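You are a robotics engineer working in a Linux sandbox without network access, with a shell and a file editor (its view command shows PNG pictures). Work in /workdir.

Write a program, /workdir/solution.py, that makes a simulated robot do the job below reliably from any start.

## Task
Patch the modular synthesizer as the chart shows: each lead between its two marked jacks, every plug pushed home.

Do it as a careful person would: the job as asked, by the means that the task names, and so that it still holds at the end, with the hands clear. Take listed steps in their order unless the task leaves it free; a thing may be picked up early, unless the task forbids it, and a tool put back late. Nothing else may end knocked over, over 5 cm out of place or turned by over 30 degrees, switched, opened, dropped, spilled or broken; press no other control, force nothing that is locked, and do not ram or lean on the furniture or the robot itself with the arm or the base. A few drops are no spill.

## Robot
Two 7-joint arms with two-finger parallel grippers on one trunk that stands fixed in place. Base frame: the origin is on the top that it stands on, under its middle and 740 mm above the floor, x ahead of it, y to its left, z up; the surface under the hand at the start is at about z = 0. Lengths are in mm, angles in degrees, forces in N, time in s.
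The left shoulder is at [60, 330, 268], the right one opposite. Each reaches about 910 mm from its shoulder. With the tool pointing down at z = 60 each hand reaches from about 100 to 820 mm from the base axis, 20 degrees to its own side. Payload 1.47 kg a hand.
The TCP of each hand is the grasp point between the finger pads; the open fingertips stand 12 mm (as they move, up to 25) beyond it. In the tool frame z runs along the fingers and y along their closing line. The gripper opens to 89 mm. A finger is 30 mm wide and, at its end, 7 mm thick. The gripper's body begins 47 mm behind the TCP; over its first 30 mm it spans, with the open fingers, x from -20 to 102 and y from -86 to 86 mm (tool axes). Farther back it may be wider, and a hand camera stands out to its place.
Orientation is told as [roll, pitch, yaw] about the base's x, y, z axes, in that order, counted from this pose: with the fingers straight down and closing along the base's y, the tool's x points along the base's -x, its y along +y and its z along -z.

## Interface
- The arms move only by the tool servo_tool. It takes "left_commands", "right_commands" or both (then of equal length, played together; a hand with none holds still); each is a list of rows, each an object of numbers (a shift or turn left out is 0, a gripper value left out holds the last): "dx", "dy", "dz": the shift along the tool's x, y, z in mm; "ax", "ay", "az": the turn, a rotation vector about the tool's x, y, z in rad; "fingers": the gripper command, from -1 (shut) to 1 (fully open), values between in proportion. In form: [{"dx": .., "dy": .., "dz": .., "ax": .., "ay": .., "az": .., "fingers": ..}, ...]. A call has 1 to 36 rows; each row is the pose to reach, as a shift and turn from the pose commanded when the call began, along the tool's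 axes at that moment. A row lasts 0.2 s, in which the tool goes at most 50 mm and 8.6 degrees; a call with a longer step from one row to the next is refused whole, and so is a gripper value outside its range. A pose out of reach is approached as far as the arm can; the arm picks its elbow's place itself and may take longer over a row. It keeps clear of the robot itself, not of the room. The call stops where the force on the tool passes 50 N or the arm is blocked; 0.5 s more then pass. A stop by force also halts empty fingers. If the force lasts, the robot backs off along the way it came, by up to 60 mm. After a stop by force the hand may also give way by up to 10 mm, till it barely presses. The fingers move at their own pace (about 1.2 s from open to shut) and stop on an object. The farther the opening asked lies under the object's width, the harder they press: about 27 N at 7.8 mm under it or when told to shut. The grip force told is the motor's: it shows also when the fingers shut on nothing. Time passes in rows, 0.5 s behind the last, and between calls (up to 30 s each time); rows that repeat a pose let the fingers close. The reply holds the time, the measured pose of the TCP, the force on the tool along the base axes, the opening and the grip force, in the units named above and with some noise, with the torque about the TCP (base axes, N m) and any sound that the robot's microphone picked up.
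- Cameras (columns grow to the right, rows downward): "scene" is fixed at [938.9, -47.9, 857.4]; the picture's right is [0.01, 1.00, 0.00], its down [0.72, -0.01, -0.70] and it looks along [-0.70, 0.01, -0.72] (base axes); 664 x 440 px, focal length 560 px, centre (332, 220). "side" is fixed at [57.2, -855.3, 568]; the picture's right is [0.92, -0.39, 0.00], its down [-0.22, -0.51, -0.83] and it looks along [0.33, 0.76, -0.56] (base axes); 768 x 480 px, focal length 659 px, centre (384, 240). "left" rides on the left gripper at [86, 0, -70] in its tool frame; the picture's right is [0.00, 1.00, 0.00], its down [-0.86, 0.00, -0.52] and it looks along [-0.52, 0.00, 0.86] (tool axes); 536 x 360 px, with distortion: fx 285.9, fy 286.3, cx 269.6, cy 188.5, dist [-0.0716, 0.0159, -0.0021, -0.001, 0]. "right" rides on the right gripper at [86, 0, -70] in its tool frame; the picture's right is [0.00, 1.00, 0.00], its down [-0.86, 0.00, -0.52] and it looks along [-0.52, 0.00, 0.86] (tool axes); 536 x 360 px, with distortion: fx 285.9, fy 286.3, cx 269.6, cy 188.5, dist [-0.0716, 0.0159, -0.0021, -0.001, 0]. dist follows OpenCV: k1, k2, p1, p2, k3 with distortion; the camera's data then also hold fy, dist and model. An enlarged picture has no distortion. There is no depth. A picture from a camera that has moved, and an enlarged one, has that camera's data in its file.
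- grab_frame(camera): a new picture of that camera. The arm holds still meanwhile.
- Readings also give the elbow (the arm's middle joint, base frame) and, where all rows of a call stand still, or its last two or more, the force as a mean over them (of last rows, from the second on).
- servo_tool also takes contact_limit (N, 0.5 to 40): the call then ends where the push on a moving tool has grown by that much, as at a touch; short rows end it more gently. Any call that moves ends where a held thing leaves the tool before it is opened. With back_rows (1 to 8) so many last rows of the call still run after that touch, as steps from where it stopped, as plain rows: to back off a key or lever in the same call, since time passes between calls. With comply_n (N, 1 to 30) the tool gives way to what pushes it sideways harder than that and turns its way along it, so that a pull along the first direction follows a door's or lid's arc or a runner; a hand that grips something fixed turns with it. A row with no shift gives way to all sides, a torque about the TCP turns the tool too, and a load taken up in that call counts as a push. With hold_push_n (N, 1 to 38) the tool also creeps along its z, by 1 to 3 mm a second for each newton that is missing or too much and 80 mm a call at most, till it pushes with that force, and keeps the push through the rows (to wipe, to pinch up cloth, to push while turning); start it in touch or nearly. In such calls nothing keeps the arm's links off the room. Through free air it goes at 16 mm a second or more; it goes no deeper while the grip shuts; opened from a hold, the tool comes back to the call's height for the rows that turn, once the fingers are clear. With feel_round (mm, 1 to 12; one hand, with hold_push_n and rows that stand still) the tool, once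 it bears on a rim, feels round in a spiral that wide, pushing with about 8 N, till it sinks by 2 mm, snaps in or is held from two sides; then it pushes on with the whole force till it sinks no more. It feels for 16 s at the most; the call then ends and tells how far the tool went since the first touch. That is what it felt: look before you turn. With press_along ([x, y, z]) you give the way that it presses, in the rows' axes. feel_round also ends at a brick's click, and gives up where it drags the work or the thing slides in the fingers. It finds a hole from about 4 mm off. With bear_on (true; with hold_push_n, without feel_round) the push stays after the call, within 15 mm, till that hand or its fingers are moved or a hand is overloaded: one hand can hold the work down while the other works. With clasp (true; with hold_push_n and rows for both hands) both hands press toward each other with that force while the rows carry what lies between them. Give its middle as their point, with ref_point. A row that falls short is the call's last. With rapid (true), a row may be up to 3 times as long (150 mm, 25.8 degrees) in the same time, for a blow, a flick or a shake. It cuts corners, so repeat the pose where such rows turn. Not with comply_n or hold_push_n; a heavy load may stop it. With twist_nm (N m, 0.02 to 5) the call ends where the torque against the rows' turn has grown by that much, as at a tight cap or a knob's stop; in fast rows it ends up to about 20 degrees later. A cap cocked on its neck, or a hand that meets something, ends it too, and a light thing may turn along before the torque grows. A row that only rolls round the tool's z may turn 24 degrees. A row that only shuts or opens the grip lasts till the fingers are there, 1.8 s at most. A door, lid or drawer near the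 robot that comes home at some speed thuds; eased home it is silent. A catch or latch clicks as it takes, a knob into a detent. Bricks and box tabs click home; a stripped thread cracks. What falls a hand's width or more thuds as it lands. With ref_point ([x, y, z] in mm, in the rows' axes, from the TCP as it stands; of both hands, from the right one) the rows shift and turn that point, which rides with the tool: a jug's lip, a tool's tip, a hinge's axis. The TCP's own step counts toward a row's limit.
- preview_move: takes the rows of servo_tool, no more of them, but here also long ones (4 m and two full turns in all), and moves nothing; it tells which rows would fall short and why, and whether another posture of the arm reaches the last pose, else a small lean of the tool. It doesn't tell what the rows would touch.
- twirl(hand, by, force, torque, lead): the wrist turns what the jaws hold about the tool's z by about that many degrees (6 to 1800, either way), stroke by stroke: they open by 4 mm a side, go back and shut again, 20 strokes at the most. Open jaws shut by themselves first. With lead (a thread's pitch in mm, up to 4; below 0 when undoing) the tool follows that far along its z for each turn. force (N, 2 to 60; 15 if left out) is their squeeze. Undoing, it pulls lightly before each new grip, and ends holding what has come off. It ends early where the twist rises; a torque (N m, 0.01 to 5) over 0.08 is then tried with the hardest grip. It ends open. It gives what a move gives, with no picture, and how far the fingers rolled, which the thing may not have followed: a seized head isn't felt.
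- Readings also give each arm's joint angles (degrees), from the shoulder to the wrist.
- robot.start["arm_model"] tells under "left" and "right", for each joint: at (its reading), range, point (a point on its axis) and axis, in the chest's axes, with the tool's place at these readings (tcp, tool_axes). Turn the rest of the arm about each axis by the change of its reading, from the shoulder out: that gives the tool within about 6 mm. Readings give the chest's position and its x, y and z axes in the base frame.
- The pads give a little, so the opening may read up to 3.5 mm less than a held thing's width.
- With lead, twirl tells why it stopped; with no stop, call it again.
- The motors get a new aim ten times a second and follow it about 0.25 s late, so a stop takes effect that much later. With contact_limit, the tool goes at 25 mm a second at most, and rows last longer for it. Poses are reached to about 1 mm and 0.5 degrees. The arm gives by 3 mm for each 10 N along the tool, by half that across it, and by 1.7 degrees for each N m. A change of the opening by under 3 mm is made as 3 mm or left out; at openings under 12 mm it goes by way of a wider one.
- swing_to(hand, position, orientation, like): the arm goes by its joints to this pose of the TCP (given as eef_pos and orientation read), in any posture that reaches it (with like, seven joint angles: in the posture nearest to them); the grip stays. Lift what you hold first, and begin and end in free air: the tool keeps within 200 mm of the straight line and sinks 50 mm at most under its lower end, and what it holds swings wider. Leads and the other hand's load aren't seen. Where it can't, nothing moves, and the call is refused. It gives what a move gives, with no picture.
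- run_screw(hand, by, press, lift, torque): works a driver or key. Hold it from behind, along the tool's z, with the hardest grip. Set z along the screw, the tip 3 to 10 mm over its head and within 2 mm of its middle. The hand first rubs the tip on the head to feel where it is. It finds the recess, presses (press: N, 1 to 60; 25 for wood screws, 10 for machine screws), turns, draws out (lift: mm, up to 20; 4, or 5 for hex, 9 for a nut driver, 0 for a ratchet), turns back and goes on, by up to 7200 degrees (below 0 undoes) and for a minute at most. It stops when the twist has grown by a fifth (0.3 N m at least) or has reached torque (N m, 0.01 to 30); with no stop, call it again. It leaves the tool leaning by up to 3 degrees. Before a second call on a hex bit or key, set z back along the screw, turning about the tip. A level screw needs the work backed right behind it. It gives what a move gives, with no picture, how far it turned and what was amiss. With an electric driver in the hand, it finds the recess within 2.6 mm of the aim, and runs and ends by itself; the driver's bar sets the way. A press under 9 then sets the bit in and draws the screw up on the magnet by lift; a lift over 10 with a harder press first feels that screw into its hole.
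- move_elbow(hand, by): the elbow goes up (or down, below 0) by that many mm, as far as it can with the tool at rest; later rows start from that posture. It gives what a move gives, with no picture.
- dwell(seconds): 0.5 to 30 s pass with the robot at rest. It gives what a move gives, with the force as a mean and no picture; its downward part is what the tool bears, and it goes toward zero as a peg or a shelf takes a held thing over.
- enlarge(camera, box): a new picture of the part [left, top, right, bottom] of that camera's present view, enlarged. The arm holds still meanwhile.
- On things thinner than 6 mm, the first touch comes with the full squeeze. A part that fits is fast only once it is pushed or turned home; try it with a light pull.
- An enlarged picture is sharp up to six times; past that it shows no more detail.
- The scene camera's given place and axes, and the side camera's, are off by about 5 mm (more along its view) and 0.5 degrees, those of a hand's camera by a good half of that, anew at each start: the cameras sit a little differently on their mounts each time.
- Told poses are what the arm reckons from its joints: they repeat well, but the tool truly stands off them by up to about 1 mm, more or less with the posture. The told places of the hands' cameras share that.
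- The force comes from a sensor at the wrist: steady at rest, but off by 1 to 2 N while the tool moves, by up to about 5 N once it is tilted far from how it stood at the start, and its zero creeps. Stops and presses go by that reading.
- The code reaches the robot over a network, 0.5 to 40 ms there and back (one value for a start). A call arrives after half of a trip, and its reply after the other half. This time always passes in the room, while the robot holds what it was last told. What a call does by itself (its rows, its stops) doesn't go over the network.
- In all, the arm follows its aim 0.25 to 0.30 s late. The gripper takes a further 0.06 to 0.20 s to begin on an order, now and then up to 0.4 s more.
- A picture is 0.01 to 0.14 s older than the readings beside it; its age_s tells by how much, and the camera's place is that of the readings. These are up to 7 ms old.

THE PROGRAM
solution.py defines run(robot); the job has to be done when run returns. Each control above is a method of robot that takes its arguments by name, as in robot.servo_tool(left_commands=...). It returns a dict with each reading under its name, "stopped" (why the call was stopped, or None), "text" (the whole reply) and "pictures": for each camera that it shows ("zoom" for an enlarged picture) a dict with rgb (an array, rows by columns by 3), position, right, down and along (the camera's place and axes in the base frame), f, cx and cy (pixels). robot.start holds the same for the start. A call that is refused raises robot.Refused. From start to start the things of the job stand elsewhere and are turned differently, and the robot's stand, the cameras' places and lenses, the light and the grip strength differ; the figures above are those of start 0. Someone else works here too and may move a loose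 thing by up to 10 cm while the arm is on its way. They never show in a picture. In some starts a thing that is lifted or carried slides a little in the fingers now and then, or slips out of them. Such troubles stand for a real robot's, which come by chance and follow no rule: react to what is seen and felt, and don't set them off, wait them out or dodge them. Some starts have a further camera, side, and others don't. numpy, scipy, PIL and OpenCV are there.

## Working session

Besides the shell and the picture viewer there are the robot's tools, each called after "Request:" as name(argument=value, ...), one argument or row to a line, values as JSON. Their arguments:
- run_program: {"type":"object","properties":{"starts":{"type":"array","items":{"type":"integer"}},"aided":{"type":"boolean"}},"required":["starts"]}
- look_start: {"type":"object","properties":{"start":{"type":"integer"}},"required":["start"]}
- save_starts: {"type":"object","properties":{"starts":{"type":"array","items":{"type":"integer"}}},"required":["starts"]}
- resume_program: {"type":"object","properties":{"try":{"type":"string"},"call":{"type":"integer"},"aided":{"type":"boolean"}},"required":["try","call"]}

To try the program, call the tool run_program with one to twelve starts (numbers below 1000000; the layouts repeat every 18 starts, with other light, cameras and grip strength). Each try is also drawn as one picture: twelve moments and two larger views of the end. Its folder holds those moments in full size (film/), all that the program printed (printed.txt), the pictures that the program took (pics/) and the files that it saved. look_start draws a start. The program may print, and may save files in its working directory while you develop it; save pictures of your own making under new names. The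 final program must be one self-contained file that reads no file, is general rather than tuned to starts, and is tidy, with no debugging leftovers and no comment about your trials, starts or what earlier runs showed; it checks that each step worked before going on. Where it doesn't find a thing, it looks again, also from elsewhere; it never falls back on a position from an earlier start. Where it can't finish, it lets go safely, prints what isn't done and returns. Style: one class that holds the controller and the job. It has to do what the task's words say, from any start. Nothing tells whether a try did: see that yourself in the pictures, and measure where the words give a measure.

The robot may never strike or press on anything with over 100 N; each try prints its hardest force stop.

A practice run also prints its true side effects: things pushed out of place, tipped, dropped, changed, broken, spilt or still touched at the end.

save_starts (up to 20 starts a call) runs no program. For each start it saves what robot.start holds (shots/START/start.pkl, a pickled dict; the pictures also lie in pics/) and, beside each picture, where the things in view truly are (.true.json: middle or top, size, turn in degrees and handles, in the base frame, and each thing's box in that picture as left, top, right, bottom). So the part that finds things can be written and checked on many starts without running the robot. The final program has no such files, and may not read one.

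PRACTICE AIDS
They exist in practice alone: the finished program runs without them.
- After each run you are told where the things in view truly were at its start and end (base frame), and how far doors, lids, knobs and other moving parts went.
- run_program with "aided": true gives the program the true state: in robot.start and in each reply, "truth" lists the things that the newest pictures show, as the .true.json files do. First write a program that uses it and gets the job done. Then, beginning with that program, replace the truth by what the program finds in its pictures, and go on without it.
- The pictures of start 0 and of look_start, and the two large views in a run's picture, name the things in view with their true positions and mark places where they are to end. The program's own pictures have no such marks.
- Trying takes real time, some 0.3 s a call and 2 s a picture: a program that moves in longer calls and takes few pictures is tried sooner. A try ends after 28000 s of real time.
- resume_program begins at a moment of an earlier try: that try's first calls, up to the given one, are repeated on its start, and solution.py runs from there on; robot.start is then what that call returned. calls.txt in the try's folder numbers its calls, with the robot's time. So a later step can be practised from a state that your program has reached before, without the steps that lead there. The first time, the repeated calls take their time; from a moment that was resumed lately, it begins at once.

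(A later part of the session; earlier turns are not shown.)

Request:
run_program(
  starts=[6012,6013,6014,6015,6016,6017,6018,6019,6020,6021,6022,6023],
)

```text
start 6012: the program ran to its end; ended at 1002 s after 670 calls; force stops 0; side effects: none; picture: runs/040_start6012/film.png
truly, at the start (base frame, mm): red patch lead middle [240.0, 235.0, 4.0]; red patch plug middle [104.0, 198.0, 8.0], turned -65.0 degrees; red patch plug middle [124.0, 154.0, 8.0], turned -65.0 degrees; blue patch lead middle [389.0, 327.0, 4.0]; blue patch plug middle [266.0, 396.0, 8.0], turned -110.0 degrees; blue patch plug middle [250.0, 351.0, 8.0], turned -110.0 degrees; yellow patch lead middle [447.0, -439.0, 4.0]; yellow patch plug middle [320.0, -377.0, 8.0], turned -106.0 degrees; yellow patch plug middle [307.0, -423.0, 8.0], turned -106.0 degrees; green patch lead middle [305.0, -319.0, 4.0]; green patch plug middle [170.0, -276.0, 8.0], turned -98.0 degrees; green patch plug middle [163.0, -324.0, 8.0], turned -98.0 degrees; modular rate knob middle [362.0, 128.0, 62.0], turned to 135.0 degrees (shut 0.0, open 270.0); modular pitch knob middle [362.0, 64.0, 62.0], turned to 135.0 degrees (shut 0.0, open 270.0); modular volume knob middle [362.0, -188.0, 62.0], turned to 135.0 degrees (shut 0.0, open 270.0); modular decay knob middle [362.0, -104.0, 62.0], turned to 135.0 degrees (shut 0.0, open 270.0)
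truly, at the end (base frame, mm): red patch lead middle [232.0, 86.0, 163.0]; red patch plug middle [243.0, 6.0, 60.0], turned -99.0 degrees; red patch plug middle [288.0, 64.0, 60.0], turned 102.0 degrees; blue patch lead middle [244.0, 52.0, 145.0]; blue patch plug middle [288.0, -20.0, 60.0], turned -107.0 degrees; blue patch plug middle [288.0, 128.0, 60.0], turned -6.0 degrees; yellow patch lead middle [312.0, -110.0, 130.0]; yellow patch plug middle [243.0, -162.0, 60.0], turned -148.0 degrees; yellow patch plug middle [243.0, -46.0, 60.0], turned -41.0 degrees; green patch lead middle [335.0, -108.0, 97.0]; green patch plug middle [288.0, -104.0, 60.0], turned -3.0 degrees; green patch plug middle [288.0, -188.0, 60.0], turned -173.0 degrees; modular volume knob middle [362.0, -188.0, 62.0], turned to 135.0 degrees (shut 0.0, open 270.0)
truly, parts that move: modular rate knob turns from 0 (shut) to 270 (open) degrees: 135 at the start, 135 to 135 on the way, 135 at the end; modular pitch knob turns from 0 (shut) to 270 (open) degrees: 135 at the start, 135 to 135 on the way, 135 at the end; modular volume knob turns from 0 (shut) to 270 (open) degrees: 135 at the start, 135 to 135 on the way, 135 at the end; modular decay knob turns from 0 (shut) to 270 (open) degrees: 135 at the start, 135 to 135 on the way, 135 at the end; modular tone knob turns from 0 (shut) to 270 (open) degrees: 135 at the start, 135 to 135 on the way, 135 at the end

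start 6013: the program ran to its end; ended at 816 s after 572 calls; force stops 0; side effects: none; picture: runs/040_start6013/film.png
truly, at the start (base frame, mm): red patch lead middle [298.0, 259.0, 4.0]; red patch plug middle [161.0, 283.0, 8.0], turned -94.0 degrees; red patch plug middle [157.0, 235.0, 8.0], turned -94.0 degrees; blue patch lead middle [514.0, 433.0, 4.0]; blue patch plug middle [375.0, 409.0, 8.0], turned -70.0 degrees; blue patch plug middle [391.0, 364.0, 8.0], turned -70.0 degrees; yellow patch lead middle [304.0, -383.0, 4.0]; yellow patch plug middle [179.0, -317.0, 8.0], turned -108.0 degrees; yellow patch plug middle [164.0, -363.0, 8.0], turned -108.0 degrees; green patch lead middle [276.0, -226.0, 4.0]; green patch plug middle [137.0, -197.0, 8.0], turned -75.0 degrees; green patch plug middle [149.0, -243.0, 8.0], turned -75.0 degrees; modular rate knob middle [412.0, 178.0, 62.0], turned to 135.0 degrees (shut 0.0, open 270.0); modular pitch knob middle [412.0, 114.0, 62.0], turned to 135.0 degrees (shut 0.0, open 270.0); modular volume knob middle [412.0, -138.0, 62.0], turned to 135.0 degrees (shut 0.0, open 270.0); modular decay knob middle [412.0, -54.0, 62.0], turned to 135.0 degrees (shut 0.0, open 270.0)
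truly, at the end (base frame, mm): red patch lead middle [320.0, 112.0, 187.0]; red patch plug middle [293.0, 56.0, 60.0], turned -115.0 degrees; red patch plug middle [338.0, 114.0, 60.0], turned -68.0 degrees; blue patch lead middle [382.0, 107.0, 98.0]; blue patch plug middle [338.0, 30.0, 60.0], turned -52.0 degrees; blue patch plug middle [338.0, 178.0, 60.0], turned -9.0 degrees; yellow patch lead middle [334.0, -79.0, 174.0]; yellow patch plug middle [293.0, -112.0, 60.0], turned -148.0 degrees; yellow patch plug middle [293.0, 4.0, 60.0], turned -69.0 degrees; green patch lead middle [367.0, -103.0, 182.0]; green patch plug middle [338.0, -138.0, 60.0], turned -125.0 degrees; green patch plug middle [338.0, -54.0, 60.0], turned -65.0 degrees; modular rate knob middle [412.0, 178.0, 62.0], turned to 135.0 degrees (shut 0.0, open 270.0)
truly, parts that move: modular rate knob turns from 0 (shut) to 270 (open) degrees: 135 at the start, 135 to 135 on the way, 135 at the end; modular pitch knob turns from 0 (shut) to 270 (open) degrees: 135 at the start, 135 to 135 on the way, 135 at the end; modular volume knob turns from 0 (shut) to 270 (open) degrees: 135 at the start, 135 to 135 on the way, 135 at the end; modular decay knob turns from 0 (shut) to 270 (open) degrees: 135 at the start, 135 to 135 on the way, 135 at the end; modular tone knob turns from 0 (shut) to 270 (open) degrees: 135 at the start, 135 to 135 on the way, 135 at the end

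start 6014: the program ran to its end; ended at 1274 s after 840 calls; force stops 0; side effects: none; picture: runs/040_start6014/film.png
truly, at the start (base frame, mm): red patch lead middle [472.0, 256.0, 4.0]; red patch plug middle [332.0, 272.0, 8.0], turned -87.0 degrees; red patch plug middle [335.0, 224.0, 8.0], turned -87.0 degrees; blue patch lead middle [327.0, 300.0, 4.0]; blue patch plug middle [196.0, 317.0, 8.0], turned -101.0 degrees; blue patch plug middle [187.0, 270.0, 8.0], turned -101.0 degrees; yellow patch lead middle [307.0, -380.0, 4.0]; yellow patch plug middle [164.0, -385.0, 8.0], turned -73.0 degrees; yellow patch plug middle [179.0, -431.0, 8.0], turned -73.0 degrees; green patch lead middle [492.0, -332.0, 4.0]; green patch plug middle [357.0, -290.0, 8.0], turned -97.0 degrees; green patch plug middle [351.0, -338.0, 8.0], turned -97.0 degrees; modular rate knob middle [412.0, 128.0, 62.0], turned to 135.0 degrees (shut 0.0, open 270.0); modular pitch knob middle [412.0, 64.0, 62.0], turned to 135.0 degrees (shut 0.0, open 270.0); modular tone knob middle [412.0, -20.0, 62.0], turned to 135.0 degrees (shut 0.0, open 270.0); modular volume knob middle [412.0, -188.0, 62.0], turned to 135.0 degrees (shut 0.0, open 270.0)
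truly, at the end (base frame, mm): red patch lead middle [270.0, 37.0, 77.0]; red patch plug middle [338.0, 64.0, 60.0], turned -68.0 degrees; red patch plug middle [293.0, 6.0, 60.0], turned 70.0 degrees; blue patch lead middle [296.0, 46.0, 97.0]; blue patch plug middle [338.0, -20.0, 60.0], turned -114.0 degrees; blue patch plug middle [338.0, 128.0, 60.0], turned -59.0 degrees; yellow patch lead middle [241.0, -125.0, 162.0]; yellow patch plug middle [293.0, -46.0, 60.0], turned 161.0 degrees; yellow patch plug middle [293.0, -162.0, 60.0], turned -152.0 degrees; green patch lead middle [369.0, -146.0, 193.0]; green patch plug middle [338.0, -104.0, 60.0], turned -51.0 degrees; green patch plug middle [338.0, -188.0, 60.0], turned -159.0 degrees; modular volume knob middle [412.0, -188.0, 62.0], turned to 135.0 degrees (shut 0.0, open 270.0)
truly, parts that move: modular rate knob turns from 0 (shut) to 270 (open) degrees: 135 at the start, 135 to 135 on the way, 135 at the end; modular pitch knob turns from 0 (shut) to 270 (open) degrees: 135 at the start, 135 to 135 on the way, 135 at the end; modular tone knob turns from 0 (shut) to 270 (open) degrees: 135 at the start, 135 to 135 on the way, 135 at the end; modular volume knob turns from 0 (shut) to 270 (open) degrees: 135 at the start, 135 to 135 on the way, 135 at the end; modular decay knob turns from 0 (shut) to 270 (open) degrees: 135 at the start, 135 to 135 on the way, 135 at the end

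start 6015: the program ran to its end; ended at 1027 s after 685 calls; force stops 0; side effects: none; picture: runs/040_start6015/film.png
truly, at the start (base frame, mm): red patch lead middle [468.0, 237.0, 4.0]; red patch plug middle [327.0, 218.0, 8.0], turned -73.0 degrees; red patch plug middle [342.0, 172.0, 8.0], turned -73.0 degrees; blue patch lead middle [382.0, 246.0, 10.0]; blue patch plug middle [264.0, 321.0, 8.0], turned -113.0 degrees; blue patch plug middle [245.0, 277.0, 8.0], turned -113.0 degrees; yellow patch lead middle [410.0, -491.0, 4.0]; yellow patch plug middle [278.0, -439.0, 8.0], turned -101.0 degrees; yellow patch plug middle [268.0, -486.0, 8.0], turned -101.0 degrees; green patch lead middle [335.0, -380.0, 4.0]; green patch plug middle [198.0, -347.0, 8.0], turned -93.0 degrees; green patch plug middle [195.0, -395.0, 8.0], turned -93.0 degrees; modular rate knob middle [412.0, 78.0, 62.0], turned to 135.0 degrees (shut 0.0, open 270.0); modular pitch knob middle [412.0, 14.0, 62.0], turned to 135.0 degrees (shut 0.0, open 270.0); modular tone knob middle [412.0, -70.0, 62.0], turned to 135.0 degrees (shut 0.0, open 270.0); modular volume knob middle [412.0, -238.0, 62.0], turned to 135.0 degrees (shut 0.0, open 270.0)
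truly, at the end (base frame, mm): red patch lead middle [256.0, 14.0, 112.0]; red patch plug middle [338.0, 14.0, 60.0], turned -44.0 degrees; red patch plug middle [293.0, -44.0, 60.0], turned 71.0 degrees; blue patch lead middle [299.0, 5.0, 143.0]; blue patch plug middle [338.0, 78.0, 60.0], turned -5.0 degrees; blue patch plug middle [338.0, -70.0, 60.0], turned -84.0 degrees; yellow patch lead middle [237.0, -166.0, 134.0]; yellow patch plug middle [293.0, -96.0, 60.0], turned 64.0 degrees; yellow patch plug middle [293.0, -212.0, 60.0], turned -164.0 degrees; green patch lead middle [383.0, -220.0, 100.0]; green patch plug middle [338.0, -154.0, 60.0], turned 137.0 degrees; green patch plug middle [338.0, -238.0, 60.0], turned 40.0 degrees; modular volume knob middle [412.0, -238.0, 62.0], turned to 135.0 degrees (shut 0.0, open 270.0)
truly, parts that move: modular rate knob turns from 0 (shut) to 270 (open) degrees: 135 at the start, 135 to 135 on the way, 135 at the end; modular pitch knob turns from 0 (shut) to 270 (open) degrees: 135 at the start, 135 to 135 on the way, 135 at the end; modular tone knob turns from 0 (shut) to 270 (open) degrees: 135 at the start, 135 to 135 on the way, 135 at the end; modular volume knob turns from 0 (shut) to 270 (open) degrees: 135 at the start, 135 to 135 on the way, 135 at the end; modular decay knob turns from 0 (shut) to 270 (open) degrees: 135 at the start, 135 to 135 on the way, 135 at the end

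start 6016: the program ran to its end; ended at 891 s after 609 calls; force stops 0; side effects: none; picture: runs/040_start6016/film.png
truly, at the start (base frame, mm): red patch lead middle [211.0, 149.0, 65.0]; red patch plug middle [112.0, 203.0, 8.0], turned -102.0 degrees; red patch plug middle [103.0, 156.0, 8.0], turned -102.0 degrees; blue patch lead middle [383.0, 289.0, 4.0]; blue patch plug middle [285.0, 391.0, 8.0], turned -126.0 degrees; blue patch plug middle [257.0, 353.0, 8.0], turned -126.0 degrees; yellow patch lead middle [460.0, -285.0, 4.0]; yellow patch plug middle [329.0, -339.0, 8.0], turned -58.0 degrees; yellow patch plug middle [355.0, -379.0, 8.0], turned -58.0 degrees; green patch lead middle [220.0, -262.0, 19.0]; green patch plug middle [134.0, -192.0, 8.0], turned -76.0 degrees; green patch plug middle [146.0, -242.0, 8.0], turned -76.0 degrees; modular rate knob middle [362.0, 178.0, 62.0], turned to 135.0 degrees (shut 0.0, open 270.0); modular pitch knob middle [362.0, 114.0, 62.0], turned to 135.0 degrees (shut 0.0, open 270.0); modular tone knob middle [362.0, 30.0, 62.0], turned to 135.0 degrees (shut 0.0, open 270.0); modular volume knob middle [362.0, -138.0, 62.0], turned to 135.0 degrees (shut 0.0, open 270.0)
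truly, at the end (base frame, mm): red patch lead middle [215.0, 49.0, 131.0]; red patch plug middle [243.0, 56.0, 60.0], turned -74.0 degrees; red patch plug middle [288.0, 114.0, 60.0], turned -80.0 degrees; blue patch lead middle [247.0, 101.0, 91.0]; blue patch plug middle [288.0, 178.0, 60.0], turned 44.0 degrees; blue patch plug middle [288.0, 30.0, 60.0], turned 168.0 degrees; yellow patch lead middle [207.0, -84.0, 114.0]; yellow patch plug middle [243.0, -112.0, 60.0], turned -161.0 degrees; yellow patch plug middle [243.0, 4.0, 60.0], turned -65.0 degrees; green patch lead middle [308.0, -76.0, 127.0]; green patch plug middle [288.0, -138.0, 60.0], turned -123.0 degrees; green patch plug middle [288.0, -54.0, 60.0], turned -18.0 degrees; modular rate knob middle [362.0, 178.0, 62.0], turned to 135.0 degrees (shut 0.0, open 270.0); drum hoop middle [510.0, -625.0, 15.0], turned 90.0 degrees
truly, parts that move: modular rate knob turns from 0 (shut) to 270 (open) degrees: 135 at the start, 135 to 135 on the way, 135 at the end; modular pitch knob turns from 0 (shut) to 270 (open) degrees: 135 at the start, 135 to 135 on the way, 135 at the end; modular tone knob turns from 0 (shut) to 270 (open) degrees: 135 at the start, 135 to 135 on the way, 135 at the end; modular volume knob turns from 0 (shut) to 270 (open) degrees: 135 at the start, 135 to 135 on the way, 135 at the end; modular decay knob turns from 0 (shut) to 270 (open) degrees: 135 at the start, 135 to 135 on the way, 135 at the end

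start 6017: the program ran to its end; ended at 1007 s after 702 calls; force stops 0; side effects: none; picture: runs/040_start6017/film.png
truly, at the start (base frame, mm): red patch lead middle [290.0, 257.0, 4.0]; red patch plug middle [192.0, 245.0, 8.0], turned -113.0 degrees; red patch plug middle [173.0, 201.0, 8.0], turned -113.0 degrees; blue patch lead middle [372.0, 374.0, 4.0]; blue patch plug middle [238.0, 418.0, 8.0], turned -98.0 degrees; blue patch plug middle [231.0, 371.0, 8.0], turned -98.0 degrees; yellow patch lead middle [422.0, -291.0, 4.0]; yellow patch plug middle [294.0, -351.0, 8.0], turned -55.0 degrees; yellow patch plug middle [321.0, -390.0, 8.0], turned -55.0 degrees; green patch lead middle [318.0, -335.0, 11.0]; green patch plug middle [200.0, -258.0, 8.0], turned -112.0 degrees; green patch plug middle [182.0, -302.0, 8.0], turned -112.0 degrees; modular volume knob middle [412.0, -138.0, 62.0], turned to 135.0 degrees (shut 0.0, open 270.0); modular rate knob middle [412.0, 178.0, 62.0], turned to 135.0 degrees (shut 0.0, open 270.0); modular decay knob middle [412.0, -54.0, 62.0], turned to 135.0 degrees (shut 0.0, open 270.0); modular pitch knob middle [412.0, 114.0, 62.0], turned to 135.0 degrees (shut 0.0, open 270.0)
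truly, at the end (base frame, mm): red patch lead middle [280.0, 40.0, 83.0]; red patch plug middle [293.0, 56.0, 60.0], turned 113.0 degrees; red patch plug middle [338.0, 114.0, 60.0], turned 66.0 degrees; blue patch lead middle [295.0, 82.0, 112.0]; blue patch plug middle [338.0, 178.0, 60.0], turned -1.0 degrees; blue patch plug middle [338.0, 30.0, 60.0], turned 35.0 degrees; yellow patch lead middle [284.0, -74.0, 191.0]; yellow patch plug middle [293.0, 4.0, 60.0], turned -169.0 degrees; yellow patch plug middle [293.0, -112.0, 60.0], turned -138.0 degrees; green patch lead middle [393.0, -60.0, 108.0]; green patch plug middle [338.0, -138.0, 60.0], turned -122.0 degrees; green patch plug middle [338.0, -54.0, 60.0], turned 134.0 degrees; modular rate knob middle [412.0, 178.0, 62.0], turned to 135.0 degrees (shut 0.0, open 270.0)
truly, parts that move: modular volume knob turns from 0 (shut) to 270 (open) degrees: 135 at the start, 135 to 135 on the way, 135 at the end; modular rate knob turns from 0 (shut) to 270 (open) degrees: 135 at the start, 135 to 135 on the way, 135 at the end; modular decay knob turns from 0 (shut) to 270 (open) degrees: 135 at the start, 135 to 135 on the way, 135 at the end; modular pitch knob turns from 0 (shut) to 270 (open) degrees: 135 at the start, 135 to 135 on the way, 135 at the end; modular tone knob turns from 0 (shut) to 270 (open) degrees: 135 at the start, 135 to 135 on the way, 135 at the end

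start 6018: the program ran to its end; ended at 959 s after 659 calls; force stops 0; side effects: none; picture: runs/040_start6018/film.png
truly, at the start (base frame, mm): red patch lead middle [282.0, 280.0, 4.0]; red patch plug middle [142.0, 262.0, 8.0], turned -73.0 degrees; red patch plug middle [156.0, 216.0, 8.0], turned -73.0 degrees; blue patch lead middle [455.0, 428.0, 4.0]; blue patch plug middle [324.0, 375.0, 8.0], turned -58.0 degrees; blue patch plug middle [350.0, 334.0, 8.0], turned -58.0 degrees; yellow patch lead middle [445.0, -360.0, 4.0]; yellow patch plug middle [312.0, -408.0, 8.0], turned -60.0 degrees; yellow patch plug middle [336.0, -449.0, 8.0], turned -60.0 degrees; green patch lead middle [195.0, -133.0, 25.0]; green patch plug middle [121.0, -219.0, 8.0], turned -57.0 degrees; green patch plug middle [147.0, -259.0, 8.0], turned -57.0 degrees; modular volume knob middle [362.0, -188.0, 62.0], turned to 135.0 degrees (shut 0.0, open 270.0); modular decay knob middle [362.0, -104.0, 62.0], turned to 135.0 degrees (shut 0.0, open 270.0); modular rate knob middle [362.0, 128.0, 62.0], turned to 135.0 degrees (shut 0.0, open 270.0); modular pitch knob middle [362.0, 64.0, 62.0], turned to 135.0 degrees (shut 0.0, open 270.0)
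truly, at the end (base frame, mm): red patch lead middle [218.0, -3.0, 98.0]; red patch plug middle [288.0, 64.0, 60.0], turned -21.0 degrees; red patch plug middle [243.0, 6.0, 60.0], turned 90.0 degrees; blue patch lead middle [250.0, 27.0, 99.0]; blue patch plug middle [288.0, -20.0, 60.0], turned 69.0 degrees; blue patch plug middle [288.0, 128.0, 60.0], turned -11.0 degrees; yellow patch lead middle [246.0, -118.0, 98.0]; yellow patch plug middle [243.0, -46.0, 60.0], turned -134.0 degrees; yellow patch plug middle [243.0, -162.0, 60.0], turned -137.0 degrees; green patch lead middle [342.0, -159.0, 96.0]; green patch plug middle [288.0, -188.0, 60.0], turned -124.0 degrees; green patch plug middle [288.0, -104.0, 60.0], turned -50.0 degrees; modular volume knob middle [362.0, -188.0, 62.0], turned to 135.0 degrees (shut 0.0, open 270.0)
truly, parts that move: modular volume knob turns from 0 (shut) to 270 (open) degrees: 135 at the start, 135 to 135 on the way, 135 at the end; modular decay knob turns from 0 (shut) to 270 (open) degrees: 135 at the start, 135 to 135 on the way, 135 at the end; modular rate knob turns from 0 (shut) to 270 (open) degrees: 135 at the start, 135 to 135 on the way, 135 at the end; modular pitch knob turns from 0 (shut) to 270 (open) degrees: 135 at the start, 135 to 135 on the way, 135 at the end; modular tone knob turns from 0 (shut) to 270 (open) degrees: 135 at the start, 135 to 135 on the way, 135 at the end

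start 6019: the program ran to its end; ended at 1166 s after 791 calls; force stops 0; side effects: none; picture: runs/040_start6019/film.png
truly, at the start (base frame, mm): red patch lead middle [353.0, 279.0, 4.0]; red patch plug middle [214.0, 257.0, 8.0], turned -71.0 degrees; red patch plug middle [229.0, 212.0, 8.0], turned -71.0 degrees; blue patch lead middle [413.0, 410.0, 4.0]; blue patch plug middle [284.0, 354.0, 8.0], turned -57.0 degrees; blue patch plug middle [310.0, 314.0, 8.0], turned -57.0 degrees; yellow patch lead middle [314.0, -332.0, 7.0]; yellow patch plug middle [173.0, -332.0, 8.0], turned -76.0 degrees; yellow patch plug middle [185.0, -378.0, 8.0], turned -76.0 degrees; green patch lead middle [446.0, -367.0, 4.0]; green patch plug middle [317.0, -308.0, 8.0], turned -105.0 degrees; green patch plug middle [305.0, -354.0, 8.0], turned -105.0 degrees; modular pitch knob middle [412.0, 64.0, 62.0], turned to 135.0 degrees (shut 0.0, open 270.0); modular rate knob middle [412.0, 128.0, 62.0], turned to 135.0 degrees (shut 0.0, open 270.0); modular tone knob middle [412.0, -20.0, 62.0], turned to 135.0 degrees (shut 0.0, open 270.0); modular volume knob middle [412.0, -188.0, 62.0], turned to 135.0 degrees (shut 0.0, open 270.0)
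truly, at the end (base frame, mm): red patch lead middle [277.0, -9.0, 97.0]; red patch plug middle [338.0, 64.0, 60.0], turned -79.0 degrees; red patch plug middle [293.0, 6.0, 60.0], turned 108.0 degrees; blue patch lead middle [319.0, 22.0, 127.0]; blue patch plug middle [338.0, -20.0, 60.0], turned 59.0 degrees; blue patch plug middle [338.0, 128.0, 60.0], turned -23.0 degrees; yellow patch lead middle [331.0, -114.0, 128.0]; yellow patch plug middle [293.0, -46.0, 60.0], turned -168.0 degrees; yellow patch plug middle [293.0, -162.0, 60.0], turned 137.0 degrees; green patch lead middle [359.0, -148.0, 196.0]; green patch plug middle [338.0, -104.0, 60.0], turned -22.0 degrees; green patch plug middle [338.0, -188.0, 60.0], turned 152.0 degrees; modular volume knob middle [412.0, -188.0, 62.0], turned to 135.0 degrees (shut 0.0, open 270.0)
truly, parts that move: modular pitch knob turns from 0 (shut) to 270 (open) degrees: 135 at the start, 135 to 135 on the way, 135 at the end; modular rate knob turns from 0 (shut) to 270 (open) degrees: 135 at the start, 135 to 135 on the way, 135 at the end; modular tone knob turns from 0 (shut) to 270 (open) degrees: 135 at the start, 135 to 135 on the way, 135 at the end; modular volume knob turns from 0 (shut) to 270 (open) degrees: 135 at the start, 135 to 135 on the way, 135 at the end; modular decay knob turns from 0 (shut) to 270 (open) degrees: 135 at the start, 135 to 135 on the way, 135 at the end

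start 6020: the program ran to its end; ended at 1027 s after 710 calls; force stops 0; side effects: none; picture: runs/040_start6020/film.png
truly, at the start (base frame, mm): red patch lead middle [416.0, 378.0, 4.0]; red patch plug middle [276.0, 363.0, 8.0], turned -74.0 degrees; red patch plug middle [289.0, 317.0, 8.0], turned -74.0 degrees; blue patch lead middle [476.0, 516.0, 4.0]; blue patch plug middle [340.0, 480.0, 8.0], turned -66.0 degrees; blue patch plug middle [360.0, 436.0, 8.0], turned -66.0 degrees; yellow patch lead middle [307.0, -276.0, 4.0]; yellow patch plug middle [172.0, -234.0, 8.0], turned -97.0 degrees; yellow patch plug middle [166.0, -282.0, 8.0], turned -97.0 degrees; green patch lead middle [466.0, -293.0, 4.0]; green patch plug middle [342.0, -224.0, 8.0], turned -109.0 degrees; green patch plug middle [326.0, -269.0, 8.0], turned -109.0 degrees; modular rate knob middle [412.0, 228.0, 62.0], turned to 135.0 degrees (shut 0.0, open 270.0); modular pitch knob middle [412.0, 164.0, 62.0], turned to 135.0 degrees (shut 0.0, open 270.0); modular volume knob middle [412.0, -88.0, 62.0], turned to 135.0 degrees (shut 0.0, open 270.0); modular decay knob middle [412.0, -4.0, 62.0], turned to 135.0 degrees (shut 0.0, open 270.0)
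truly, at the end (base frame, mm): red patch lead middle [257.0, 136.0, 148.0]; red patch plug middle [338.0, 164.0, 60.0], turned -11.0 degrees; red patch plug middle [293.0, 106.0, 61.0], turned 117.0 degrees; blue patch lead middle [291.0, 183.0, 108.0]; blue patch plug middle [338.0, 80.0, 60.0], turned -52.0 degrees; blue patch plug middle [338.0, 228.0, 60.0], turned -8.0 degrees; yellow patch lead middle [341.0, -6.0, 166.0]; yellow patch plug middle [293.0, -62.0, 60.0], turned -122.0 degrees; yellow patch plug middle [293.0, 54.0, 60.0], turned -68.0 degrees; green patch lead middle [365.0, -1.0, 90.0]; green patch plug middle [338.0, -4.0, 60.0], turned -42.0 degrees; green patch plug middle [338.0, -88.0, 60.0], turned -159.0 degrees; modular rate knob middle [412.0, 228.0, 62.0], turned to 135.0 degrees (shut 0.0, open 270.0); drum hoop middle [560.0, -575.0, 15.0], turned 90.0 degrees; modular pitch knob middle [412.0, 164.0, 62.0], turned to 135.0 degrees (shut 0.0, open 270.0)
truly, parts that move: modular rate knob turns from 0 (shut) to 270 (open) degrees: 135 at the start, 135 to 135 on the way, 135 at the end; modular pitch knob turns from 0 (shut) to 270 (open) degrees: 135 at the start, 135 to 135 on the way, 135 at the end; modular volume knob turns from 0 (shut) to 270 (open) degrees: 135 at the start, 135 to 135 on the way, 135 at the end; modular decay knob turns from 0 (shut) to 270 (open) degrees: 135 at the start, 135 to 135 on the way, 135 at the end; modular tone knob turns from 0 (shut) to 270 (open) degrees: 135 at the start, 135 to 135 on the way, 135 at the end

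start 6021: the program ran to its end; ended at 1057 s after 699 calls; force stops 0; side effects: none; picture: runs/040_start6021/film.png
truly, at the start (base frame, mm): red patch lead middle [253.0, 160.0, 77.0]; red patch plug middle [177.0, 201.0, 8.0], turned -96.0 degrees; red patch plug middle [172.0, 153.0, 8.0], turned -96.0 degrees; blue patch lead middle [454.0, 342.0, 4.0]; blue patch plug middle [337.0, 421.0, 8.0], turned -114.0 degrees; blue patch plug middle [317.0, 377.0, 8.0], turned -114.0 degrees; yellow patch lead middle [308.0, -326.0, 3.0]; yellow patch plug middle [167.0, -347.0, 8.0], turned -52.0 degrees; yellow patch plug middle [197.0, -385.0, 8.0], turned -52.0 degrees; green patch lead middle [425.0, -255.0, 4.0]; green patch plug middle [284.0, -257.0, 8.0], turned -79.0 degrees; green patch plug middle [293.0, -304.0, 8.0], turned -79.0 degrees; modular volume knob middle [412.0, -138.0, 62.0], turned to 135.0 degrees (shut 0.0, open 270.0); modular decay knob middle [412.0, -54.0, 62.0], turned to 135.0 degrees (shut 0.0, open 270.0); modular rate knob middle [412.0, 178.0, 62.0], turned to 135.0 degrees (shut 0.0, open 270.0); modular pitch knob middle [412.0, 114.0, 62.0], turned to 135.0 degrees (shut 0.0, open 270.0)
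truly, at the end (base frame, mm): red patch lead middle [371.0, 99.0, 107.0]; red patch plug middle [293.0, 56.0, 60.0], turned -10.0 degrees; red patch plug middle [338.0, 114.0, 60.0], turned 149.0 degrees; blue patch lead middle [285.0, 105.0, 102.0]; blue patch plug middle [338.0, 178.0, 60.0], turned 7.0 degrees; blue patch plug middle [338.0, 30.0, 60.0], turned 174.0 degrees; yellow patch lead middle [314.0, -100.0, 116.0]; yellow patch plug middle [293.0, -112.0, 60.0], turned 65.0 degrees; yellow patch plug middle [293.0, 4.0, 60.0], turned -64.0 degrees; green patch lead middle [320.0, -103.0, 101.0]; green patch plug middle [338.0, -54.0, 60.0], turned -89.0 degrees; green patch plug middle [338.0, -138.0, 60.0], turned 150.0 degrees; modular rate knob middle [412.0, 178.0, 62.0], turned to 135.0 degrees (shut 0.0, open 270.0)
truly, parts that move: modular volume knob turns from 0 (shut) to 270 (open) degrees: 135 at the start, 135 to 135 on the way, 135 at the end; modular decay knob turns from 0 (shut) to 270 (open) degrees: 135 at the start, 135 to 135 on the way, 135 at the end; modular rate knob turns from 0 (shut) to 270 (open) degrees: 135 at the start, 135 to 135 on the way, 135 at the end; modular pitch knob turns from 0 (shut) to 270 (open) degrees: 135 at the start, 135 to 135 on the way, 135 at the end; modular tone knob turns from 0 (shut) to 270 (open) degrees: 135 at the start, 135 to 135 on the way, 135 at the end

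start 6022: the program ran to its end; ended at 1383 s after 950 calls; force stops 0; side effects: none; picture: runs/040_start6022/film.png
truly, at the start (base frame, mm): red patch lead middle [324.0, 302.0, 4.0]; red patch plug middle [208.0, 349.0, 8.0], turned -124.0 degrees; red patch plug middle [182.0, 309.0, 8.0], turned -124.0 degrees; blue patch lead middle [389.0, 541.0, 4.0]; blue patch plug middle [259.0, 486.0, 8.0], turned -57.0 degrees; blue patch plug middle [285.0, 446.0, 8.0], turned -57.0 degrees; yellow patch lead middle [331.0, -288.0, 6.0]; yellow patch plug middle [185.0, -309.0, 8.0], turned -71.0 degrees; yellow patch plug middle [221.0, -376.0, 8.0], turned -64.0 degrees; green patch lead middle [356.0, -233.0, 5.0]; green patch plug middle [231.0, -178.0, 9.0], turned 62.0 degrees; green patch plug middle [221.0, -248.0, 8.0], turned 101.0 degrees; modular rate knob middle [412.0, 228.0, 62.0], turned to 135.0 degrees (shut 0.0, open 270.0); modular pitch knob middle [412.0, 164.0, 62.0], turned to 135.0 degrees (shut 0.0, open 270.0); modular volume knob middle [412.0, -88.0, 62.0], turned to 135.0 degrees (shut 0.0, open 270.0); modular decay knob middle [412.0, -4.0, 62.0], turned to 135.0 degrees (shut 0.0, open 270.0)
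truly, at the end (base frame, mm): red patch lead middle [335.0, 174.0, 92.0]; red patch plug middle [338.0, 164.0, 60.0], turned 104.0 degrees; red patch plug middle [293.0, 106.0, 60.0], turned 95.0 degrees; blue patch lead middle [318.0, 183.0, 173.0]; blue patch plug middle [338.0, 80.0, 60.0], turned -50.0 degrees; blue patch plug middle [338.0, 228.0, 60.0], turned -8.0 degrees; yellow patch lead middle [331.0, -7.0, 86.0]; yellow patch plug middle [293.0, 54.0, 60.0], turned 155.0 degrees; yellow patch plug middle [293.0, -62.0, 60.0], turned -159.0 degrees; green patch lead middle [314.0, -11.0, 83.0]; green patch plug middle [338.0, -4.0, 60.0], turned -96.0 degrees; green patch plug middle [338.0, -88.0, 60.0], turned -159.0 degrees; modular rate knob middle [412.0, 228.0, 62.0], turned to 135.0 degrees (shut 0.0, open 270.0); drum hoop middle [560.0, -575.0, 15.0], turned 90.0 degrees; modular pitch knob middle [412.0, 164.0, 62.0], turned to 135.0 degrees (shut 0.0, open 270.0)
truly, parts that move: modular rate knob turns from 0 (shut) to 270 (open) degrees: 135 at the start, 135 to 135 on the way, 135 at the end; modular pitch knob turns from 0 (shut) to 270 (open) degrees: 135 at the start, 135 to 135 on the way, 135 at the end; modular volume knob turns from 0 (shut) to 270 (open) degrees: 135 at the start, 135 to 135 on the way, 135 at the end; modular decay knob turns from 0 (shut) to 270 (open) degrees: 135 at the start, 135 to 135 on the way, 135 at the end; modular tone knob turns from 0 (shut) to 270 (open) degrees: 135 at the start, 135 to 135 on the way, 135 at the end

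start 6023: the program ran to its end; ended at 1138 s after 742 calls; force stops 0; side effects: none; picture: runs/040_start6023/film.png
truly, at the start (base frame, mm): red patch lead middle [245.0, 133.0, 28.0]; red patch plug middle [187.0, 249.0, 8.0], turned -117.0 degrees; red patch plug middle [171.0, 205.0, 8.0], turned -110.0 degrees; blue patch lead middle [356.0, 342.0, 4.0]; blue patch plug middle [231.0, 407.0, 8.0], turned -108.0 degrees; blue patch plug middle [216.0, 362.0, 8.0], turned -108.0 degrees; yellow patch lead middle [397.0, -329.0, 4.0]; yellow patch plug middle [256.0, -332.0, 8.0], turned -79.0 degrees; yellow patch plug middle [265.0, -379.0, 8.0], turned -79.0 degrees; green patch lead middle [240.0, -152.0, 4.0]; green patch plug middle [154.0, -98.0, 8.0], turned -57.0 degrees; green patch plug middle [180.0, -138.0, 8.0], turned -57.0 degrees; modular volume knob middle [412.0, -88.0, 62.0], turned to 135.0 degrees (shut 0.0, open 270.0); modular decay knob middle [412.0, -4.0, 62.0], turned to 135.0 degrees (shut 0.0, open 270.0); patch chart middle [608.0, 28.0, 133.0], turned -82.0 degrees; modular tone knob middle [412.0, 80.0, 62.0], turned to 135.0 degrees (shut 0.0, open 270.0)
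truly, at the end (base frame, mm): red patch lead middle [367.0, 113.0, 101.0]; red patch plug middle [293.0, 106.0, 60.0], turned -90.0 degrees; red patch plug middle [338.0, 164.0, 60.0], turned -22.0 degrees; blue patch lead middle [331.0, 195.0, 104.0]; blue patch plug middle [338.0, 228.0, 60.0], turned 5.0 degrees; blue patch plug middle [338.0, 80.0, 60.0], turned 174.0 degrees; yellow patch lead middle [353.0, -36.0, 134.0]; yellow patch plug middle [293.0, 54.0, 60.0], turned 154.0 degrees; yellow patch plug middle [293.0, -62.0, 60.0], turned -102.0 degrees; green patch lead middle [281.0, -60.0, 94.0]; green patch plug middle [338.0, -88.0, 60.0], turned -124.0 degrees; green patch plug middle [338.0, -4.0, 60.0], turned -155.0 degrees; modular rate knob middle [412.0, 228.0, 62.0], turned to 135.0 degrees (shut 0.0, open 270.0); drum hoop middle [560.0, -575.0, 15.0], turned 90.0 degrees; modular pitch knob middle [412.0, 164.0, 62.0], turned to 135.0 degrees (shut 0.0, open 270.0)
truly, parts that move: modular volume knob turns from 0 (shut) to 270 (open) degrees: 135 at the start, 135 to 135 on the way, 135 at the end; modular decay knob turns from 0 (shut) to 270 (open) degrees: 135 at the start, 135 to 135 on the way, 135 at the end; modular tone knob turns from 0 (shut) to 270 (open) degrees: 135 at the start, 135 to 135 on the way, 135 at the end; modular pitch knob turns from 0 (shut) to 270 (open) degrees: 135 at the start, 135 to 135 on the way, 135 at the end; modular rate knob turns from 0 (shut) to 270 (open) degrees: 135 at the start, 135 to 135 on the way, 135 at the end
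```

```bash
cd /workdir; for d in runs/040_*; do echo "$d: $(cat $d/printed.txt | head -3)"; done; ls runs/040_start6020 runs/040_start6020/pics | head -20; head -5 runs/040_start6020/calls.txt | cut -c1-300; cat exp_job.py; cat b.sh; cat dev_tail.py
```

```text
runs/040_start6012: 
runs/040_start6013: 
runs/040_start6014: 
runs/040_start6015: 
runs/040_start6016: 
runs/040_start6017: 
runs/040_start6018: 
runs/040_start6019: 
runs/040_start6020: 
runs/040_start6021: 
runs/040_start6022: 
runs/040_start6023: 
runs/040_start6020:
calls.txt
film
film.png
pics
printed.txt
solution.py

runs/040_start6020/pics:
000_left.json
000_left.png
000_right.json
000_right.png
000_scene.json
000_scene.png
000_side.json
000_side.png
006_right.json
006_right.png
008_right.json
1 1.6 s servo_tool
2 3.3 s servo_tool
3 6.1 s swing_to
4 7.2 s swing_to
5 7.3 s grab_frame
def run(robot):
    d=Dev(robot)
    try: d.job()
    finally: d.dump(); print(len(d.seated),'; '.join(d.events))
cd /workdir; cat src/[0-8]*.py dev_tail.py exp.py > solution.py; python -c "import runpy;print(runpy.run_path('solution.py')['run'])"


import pickle, time, copy
np.set_printoptions(precision=1, suppress=True, linewidth=250)
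def I(v): return '('+' '.join('%.0f'%x for x in np.ravel(v))+')'
def AZ(v): return np.degrees(np.arctan2(v[1],v[0]))%360
def P(p): return None if p is None else '%s%s az%.0f el%.0f s%.2f'%(p.colour[0],I(p.tip),AZ(p.axis),np.degrees(np.arcsin(p.axis[2])),getattr(p,'score',0))
class Dev(Patcher):
    def __init__(self, robot):
        self.n=0; self.nos=0; self.out=open('trace.txt','w'); self.verbose=None; self.events=[]; self.taking=False
        super().__init__(robot); self.log=[]; self.t0=time.time(); self.tag='cal'; self.last=None; self.arg=None
    def say(self,*a): print('[c%d %.0fs p%d]'%(self.n,self.state['t'],len(self.log)),*a,flush=True,file=self.out)
    def note(self,*a): self.say('!!',*a); self.events.append(' '.join(map(str,a))+'@%d'%self.n)
    def call(self, control, **a):
        self.n+=1
        try: r=super().call(control, **a)
        except self.robot.Refused as e:
            self.say('  REFUSED',control,str(e)[:200]); raise
        if r.get('stopped'):
            h=a.get('hand') or ('left' if 'left_commands' in a else 'right')
            if 'as much as was asked' in r['stopped']: self.say('  touch',sys._getframe(2).f_code.co_name,sys._getframe(3).f_code.co_name,I(self.pose(h)[0]),I(self.force(h)))
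            else: self.note('STOP',control,r['stopped'][:120])
        known=('t:','left','right','chest','head','stop')
        extra=[l for l in r['text'].split('\n') if l and not l.startswith(known) and control not in('grab_frame','enlarge','preview_move')]
        if 'thud' in str(extra): self.events.append('thud@%d'%self.n)
        if extra:
            if self.verbose is not None: self.verbose.append(str(extra))
            else: self.say('  text',extra)
        return r
    def look(self, hand, points=None):
        v=super().look(hand, points)
        d=dict(vars(v)); d['maps']={}; d['rgb']=cv2.imencode('.png',v.rgb)[1]
        self.log.append(dict(view=d,tag=self.tag,t=self.state['t'],pose=self.pose(hand),truth=self.state.get('truth'),held=copy.deepcopy(self.held[hand]),seated=dict(self.seated),n=self.n,arg=copy.deepcopy(self.arg),joints={h:self.joints(h) for h in HANDS}))
        return v
    def snap(self):
        cam='side' if 'side' in self.robot.start['pictures'] else 'scene'
        self.call('grab_frame',camera=cam)
    def calibrate(self,h):
        r=super().calibrate(h); self.say('cal',h,r,self.mount[h]*[1,1,1,57,57,57],self.panel.get(h),self.chart)
        if not r: self.note('calibration failed',h)
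        return r
    def survey(self,hand,st):
        self.tag='survey'; r=super().survey(hand,st); self.say('SURVEY',hand,'; '.join(P(p) for p in self.loose)); self.dump(); return r
    def plan(self,hand):
        self.nos=0; t=time.time(); g=super().plan(hand)
        self.say('PLAN',g and '%s -> %s slant %d behind %d side %s J%s cost %.1f'%(P(g.plug),g.jack,g.slant,g.held.behind,g.side,I(np.degrees(g.joints)),g.cost),'nos',self.nos,'%.0fs'%(time.time()-t)); return g
    def approach(self,hand,g):
        r=super().approach(hand,g)
        if not r: self.note('approach failed',P(g.plug))
        return r
    def inspect(self,hand,plug,*a):
        self.tag='inspect'; self.arg=(plug,a); r=super().inspect(hand,plug,*a); self.tag='zoom'; self.last=r
        if self.held[hand] is None or r is None: self.say(' inspect',P(r))
        return r
    def measure(self,hand):
        r=super().measure(hand); h=self.held[hand]; self.say(' measure',r,h.tip,'slant %.1f'%np.degrees(np.arctan2(h.axis[0],h.axis[2])),'s%.2f'%(self.last.score if self.last else 0),'w',self.width(hand),'F',I(self.force(hand)))
        if not r: self.note('lost w%.0f'%self.width(hand))
        elif not self.last and not h.behind: self.note('unseen')
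        return r
    def take(self,hand,g):
        self.w=None; self.taking=True; r=super().take(hand,g); self.taking=False
        if not r: self.note('take failed',P(g.plug),'beh',g.held.behind,'w',self.w)
        return r
    def carry(self,hand,f):
        r=super().carry(hand,f); self.say('CARRY',r and '%.0f'%AZ(getattr(r,'side',UP)),I(np.degrees(self.joints(hand))),'snag %.0f'%self.snag(hand,self.joints(hand)[None],self.held[hand])[0]); self.snap()
        if not r: self.note('carry failed')
        return r
    def lay_down(self,hand):
        self.note('lay',self.held[hand].colour,self.held[hand].behind); super().lay_down(hand); self.snap()
    def enter(self,hand,jack,way):
        self.arg=jack
        n=self.n; r=super().enter(hand,jack,way); k=(self.n-n+2-2*way.path.any())//4; self.say('ENTER',jack,r,'tries',k,'side %.0f'%AZ(way.side),I(way.path[:,:2]),'cost %.1f'%way.cost)
        if not r: self.note('enter failed',jack)
        elif k>1: self.events.append('e%d'%k)
        return r
    def bottom(self,hand,jack,zero):
        self.verbose=[]; super().bottom(hand,jack,zero); self.depth(hand,jack); v,self.verbose=self.verbose,None; self.say('BOTTOM',*v)
    def press(self,hand,jack,*a):
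        self.jack=jack; return super().press(hand,jack,*a)
    def grip(self,hand,w):
        if self.taking and w and self.held[hand]: self.w=self.width(hand); self.tag='takefail'; self.look(hand); self.taking=False
        super().grip(hand,w)

    def depth(self,hand,jack):
        r=super().depth(hand,jack)
        if self.verbose is not None: self.verbose.append('%.1f/%.0f'%(r,self.force(hand)[2]))
        return r
    def slide(self,hand,jack,zero,goal,force):
        self.verbose=[]; r=super().slide(hand,jack,zero,goal,force); v,self.verbose=self.verbose,None; self.say('SLIDE',goal,'blocked' if r else '','snap' if self.snapped else '',*v[1:])
        if goal>COLLAR and not self.snapped: self.note('blocked' if r else 'slip',jack,force)
        return r
    def wriggle(self,hand):
        self.note('wriggle'); self.snap(); super().wriggle(hand)
    def possible(self,hand,pose):
        r=super().possible(hand,pose); self.nos+=not r; return r
    def rise(self,hand,jack):
        r=super().rise(hand,jack); self.rises.append('%s %.1f'%(jack,r)); return r
    def leave(self,hand,jack,*a):
        self.rises=[]; self.tag='seat'; self.arg=jack; r=super().leave(hand,jack,*a); self.say('SEAT',r,self.rises); self.snap()
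        if not r: self.note('seat failed',self.rises)
        return r
    def check(self,hand):
        self.rises=[]; self.tag='check'; n=set(self.seated); super().check(hand); self.say('CHECK',hand,list(dict.fromkeys(self.rises)))
        if n-set(self.seated): self.note('unseated',n-set(self.seated))
    def travel(self,hand,goal,pose,*a,**k):
        n=self.n; r=super().travel(hand,goal,pose,*a,**k)
        if not r: self.say('  travel failed' if self.n>n else '  no route',I(pose[0]),I(np.degrees(goal)),'at',I(self.pose(hand)[0]),I(np.degrees(self.joints(hand))))
        return r
    def dump(self):
        pickle.dump(dict(log=self.log,mount=self.mount,panel=self.panel,chart=self.chart,patch=self.patch,seated=self.seated,grey=self.grey),open('log.pkl','wb'))
import sys
```

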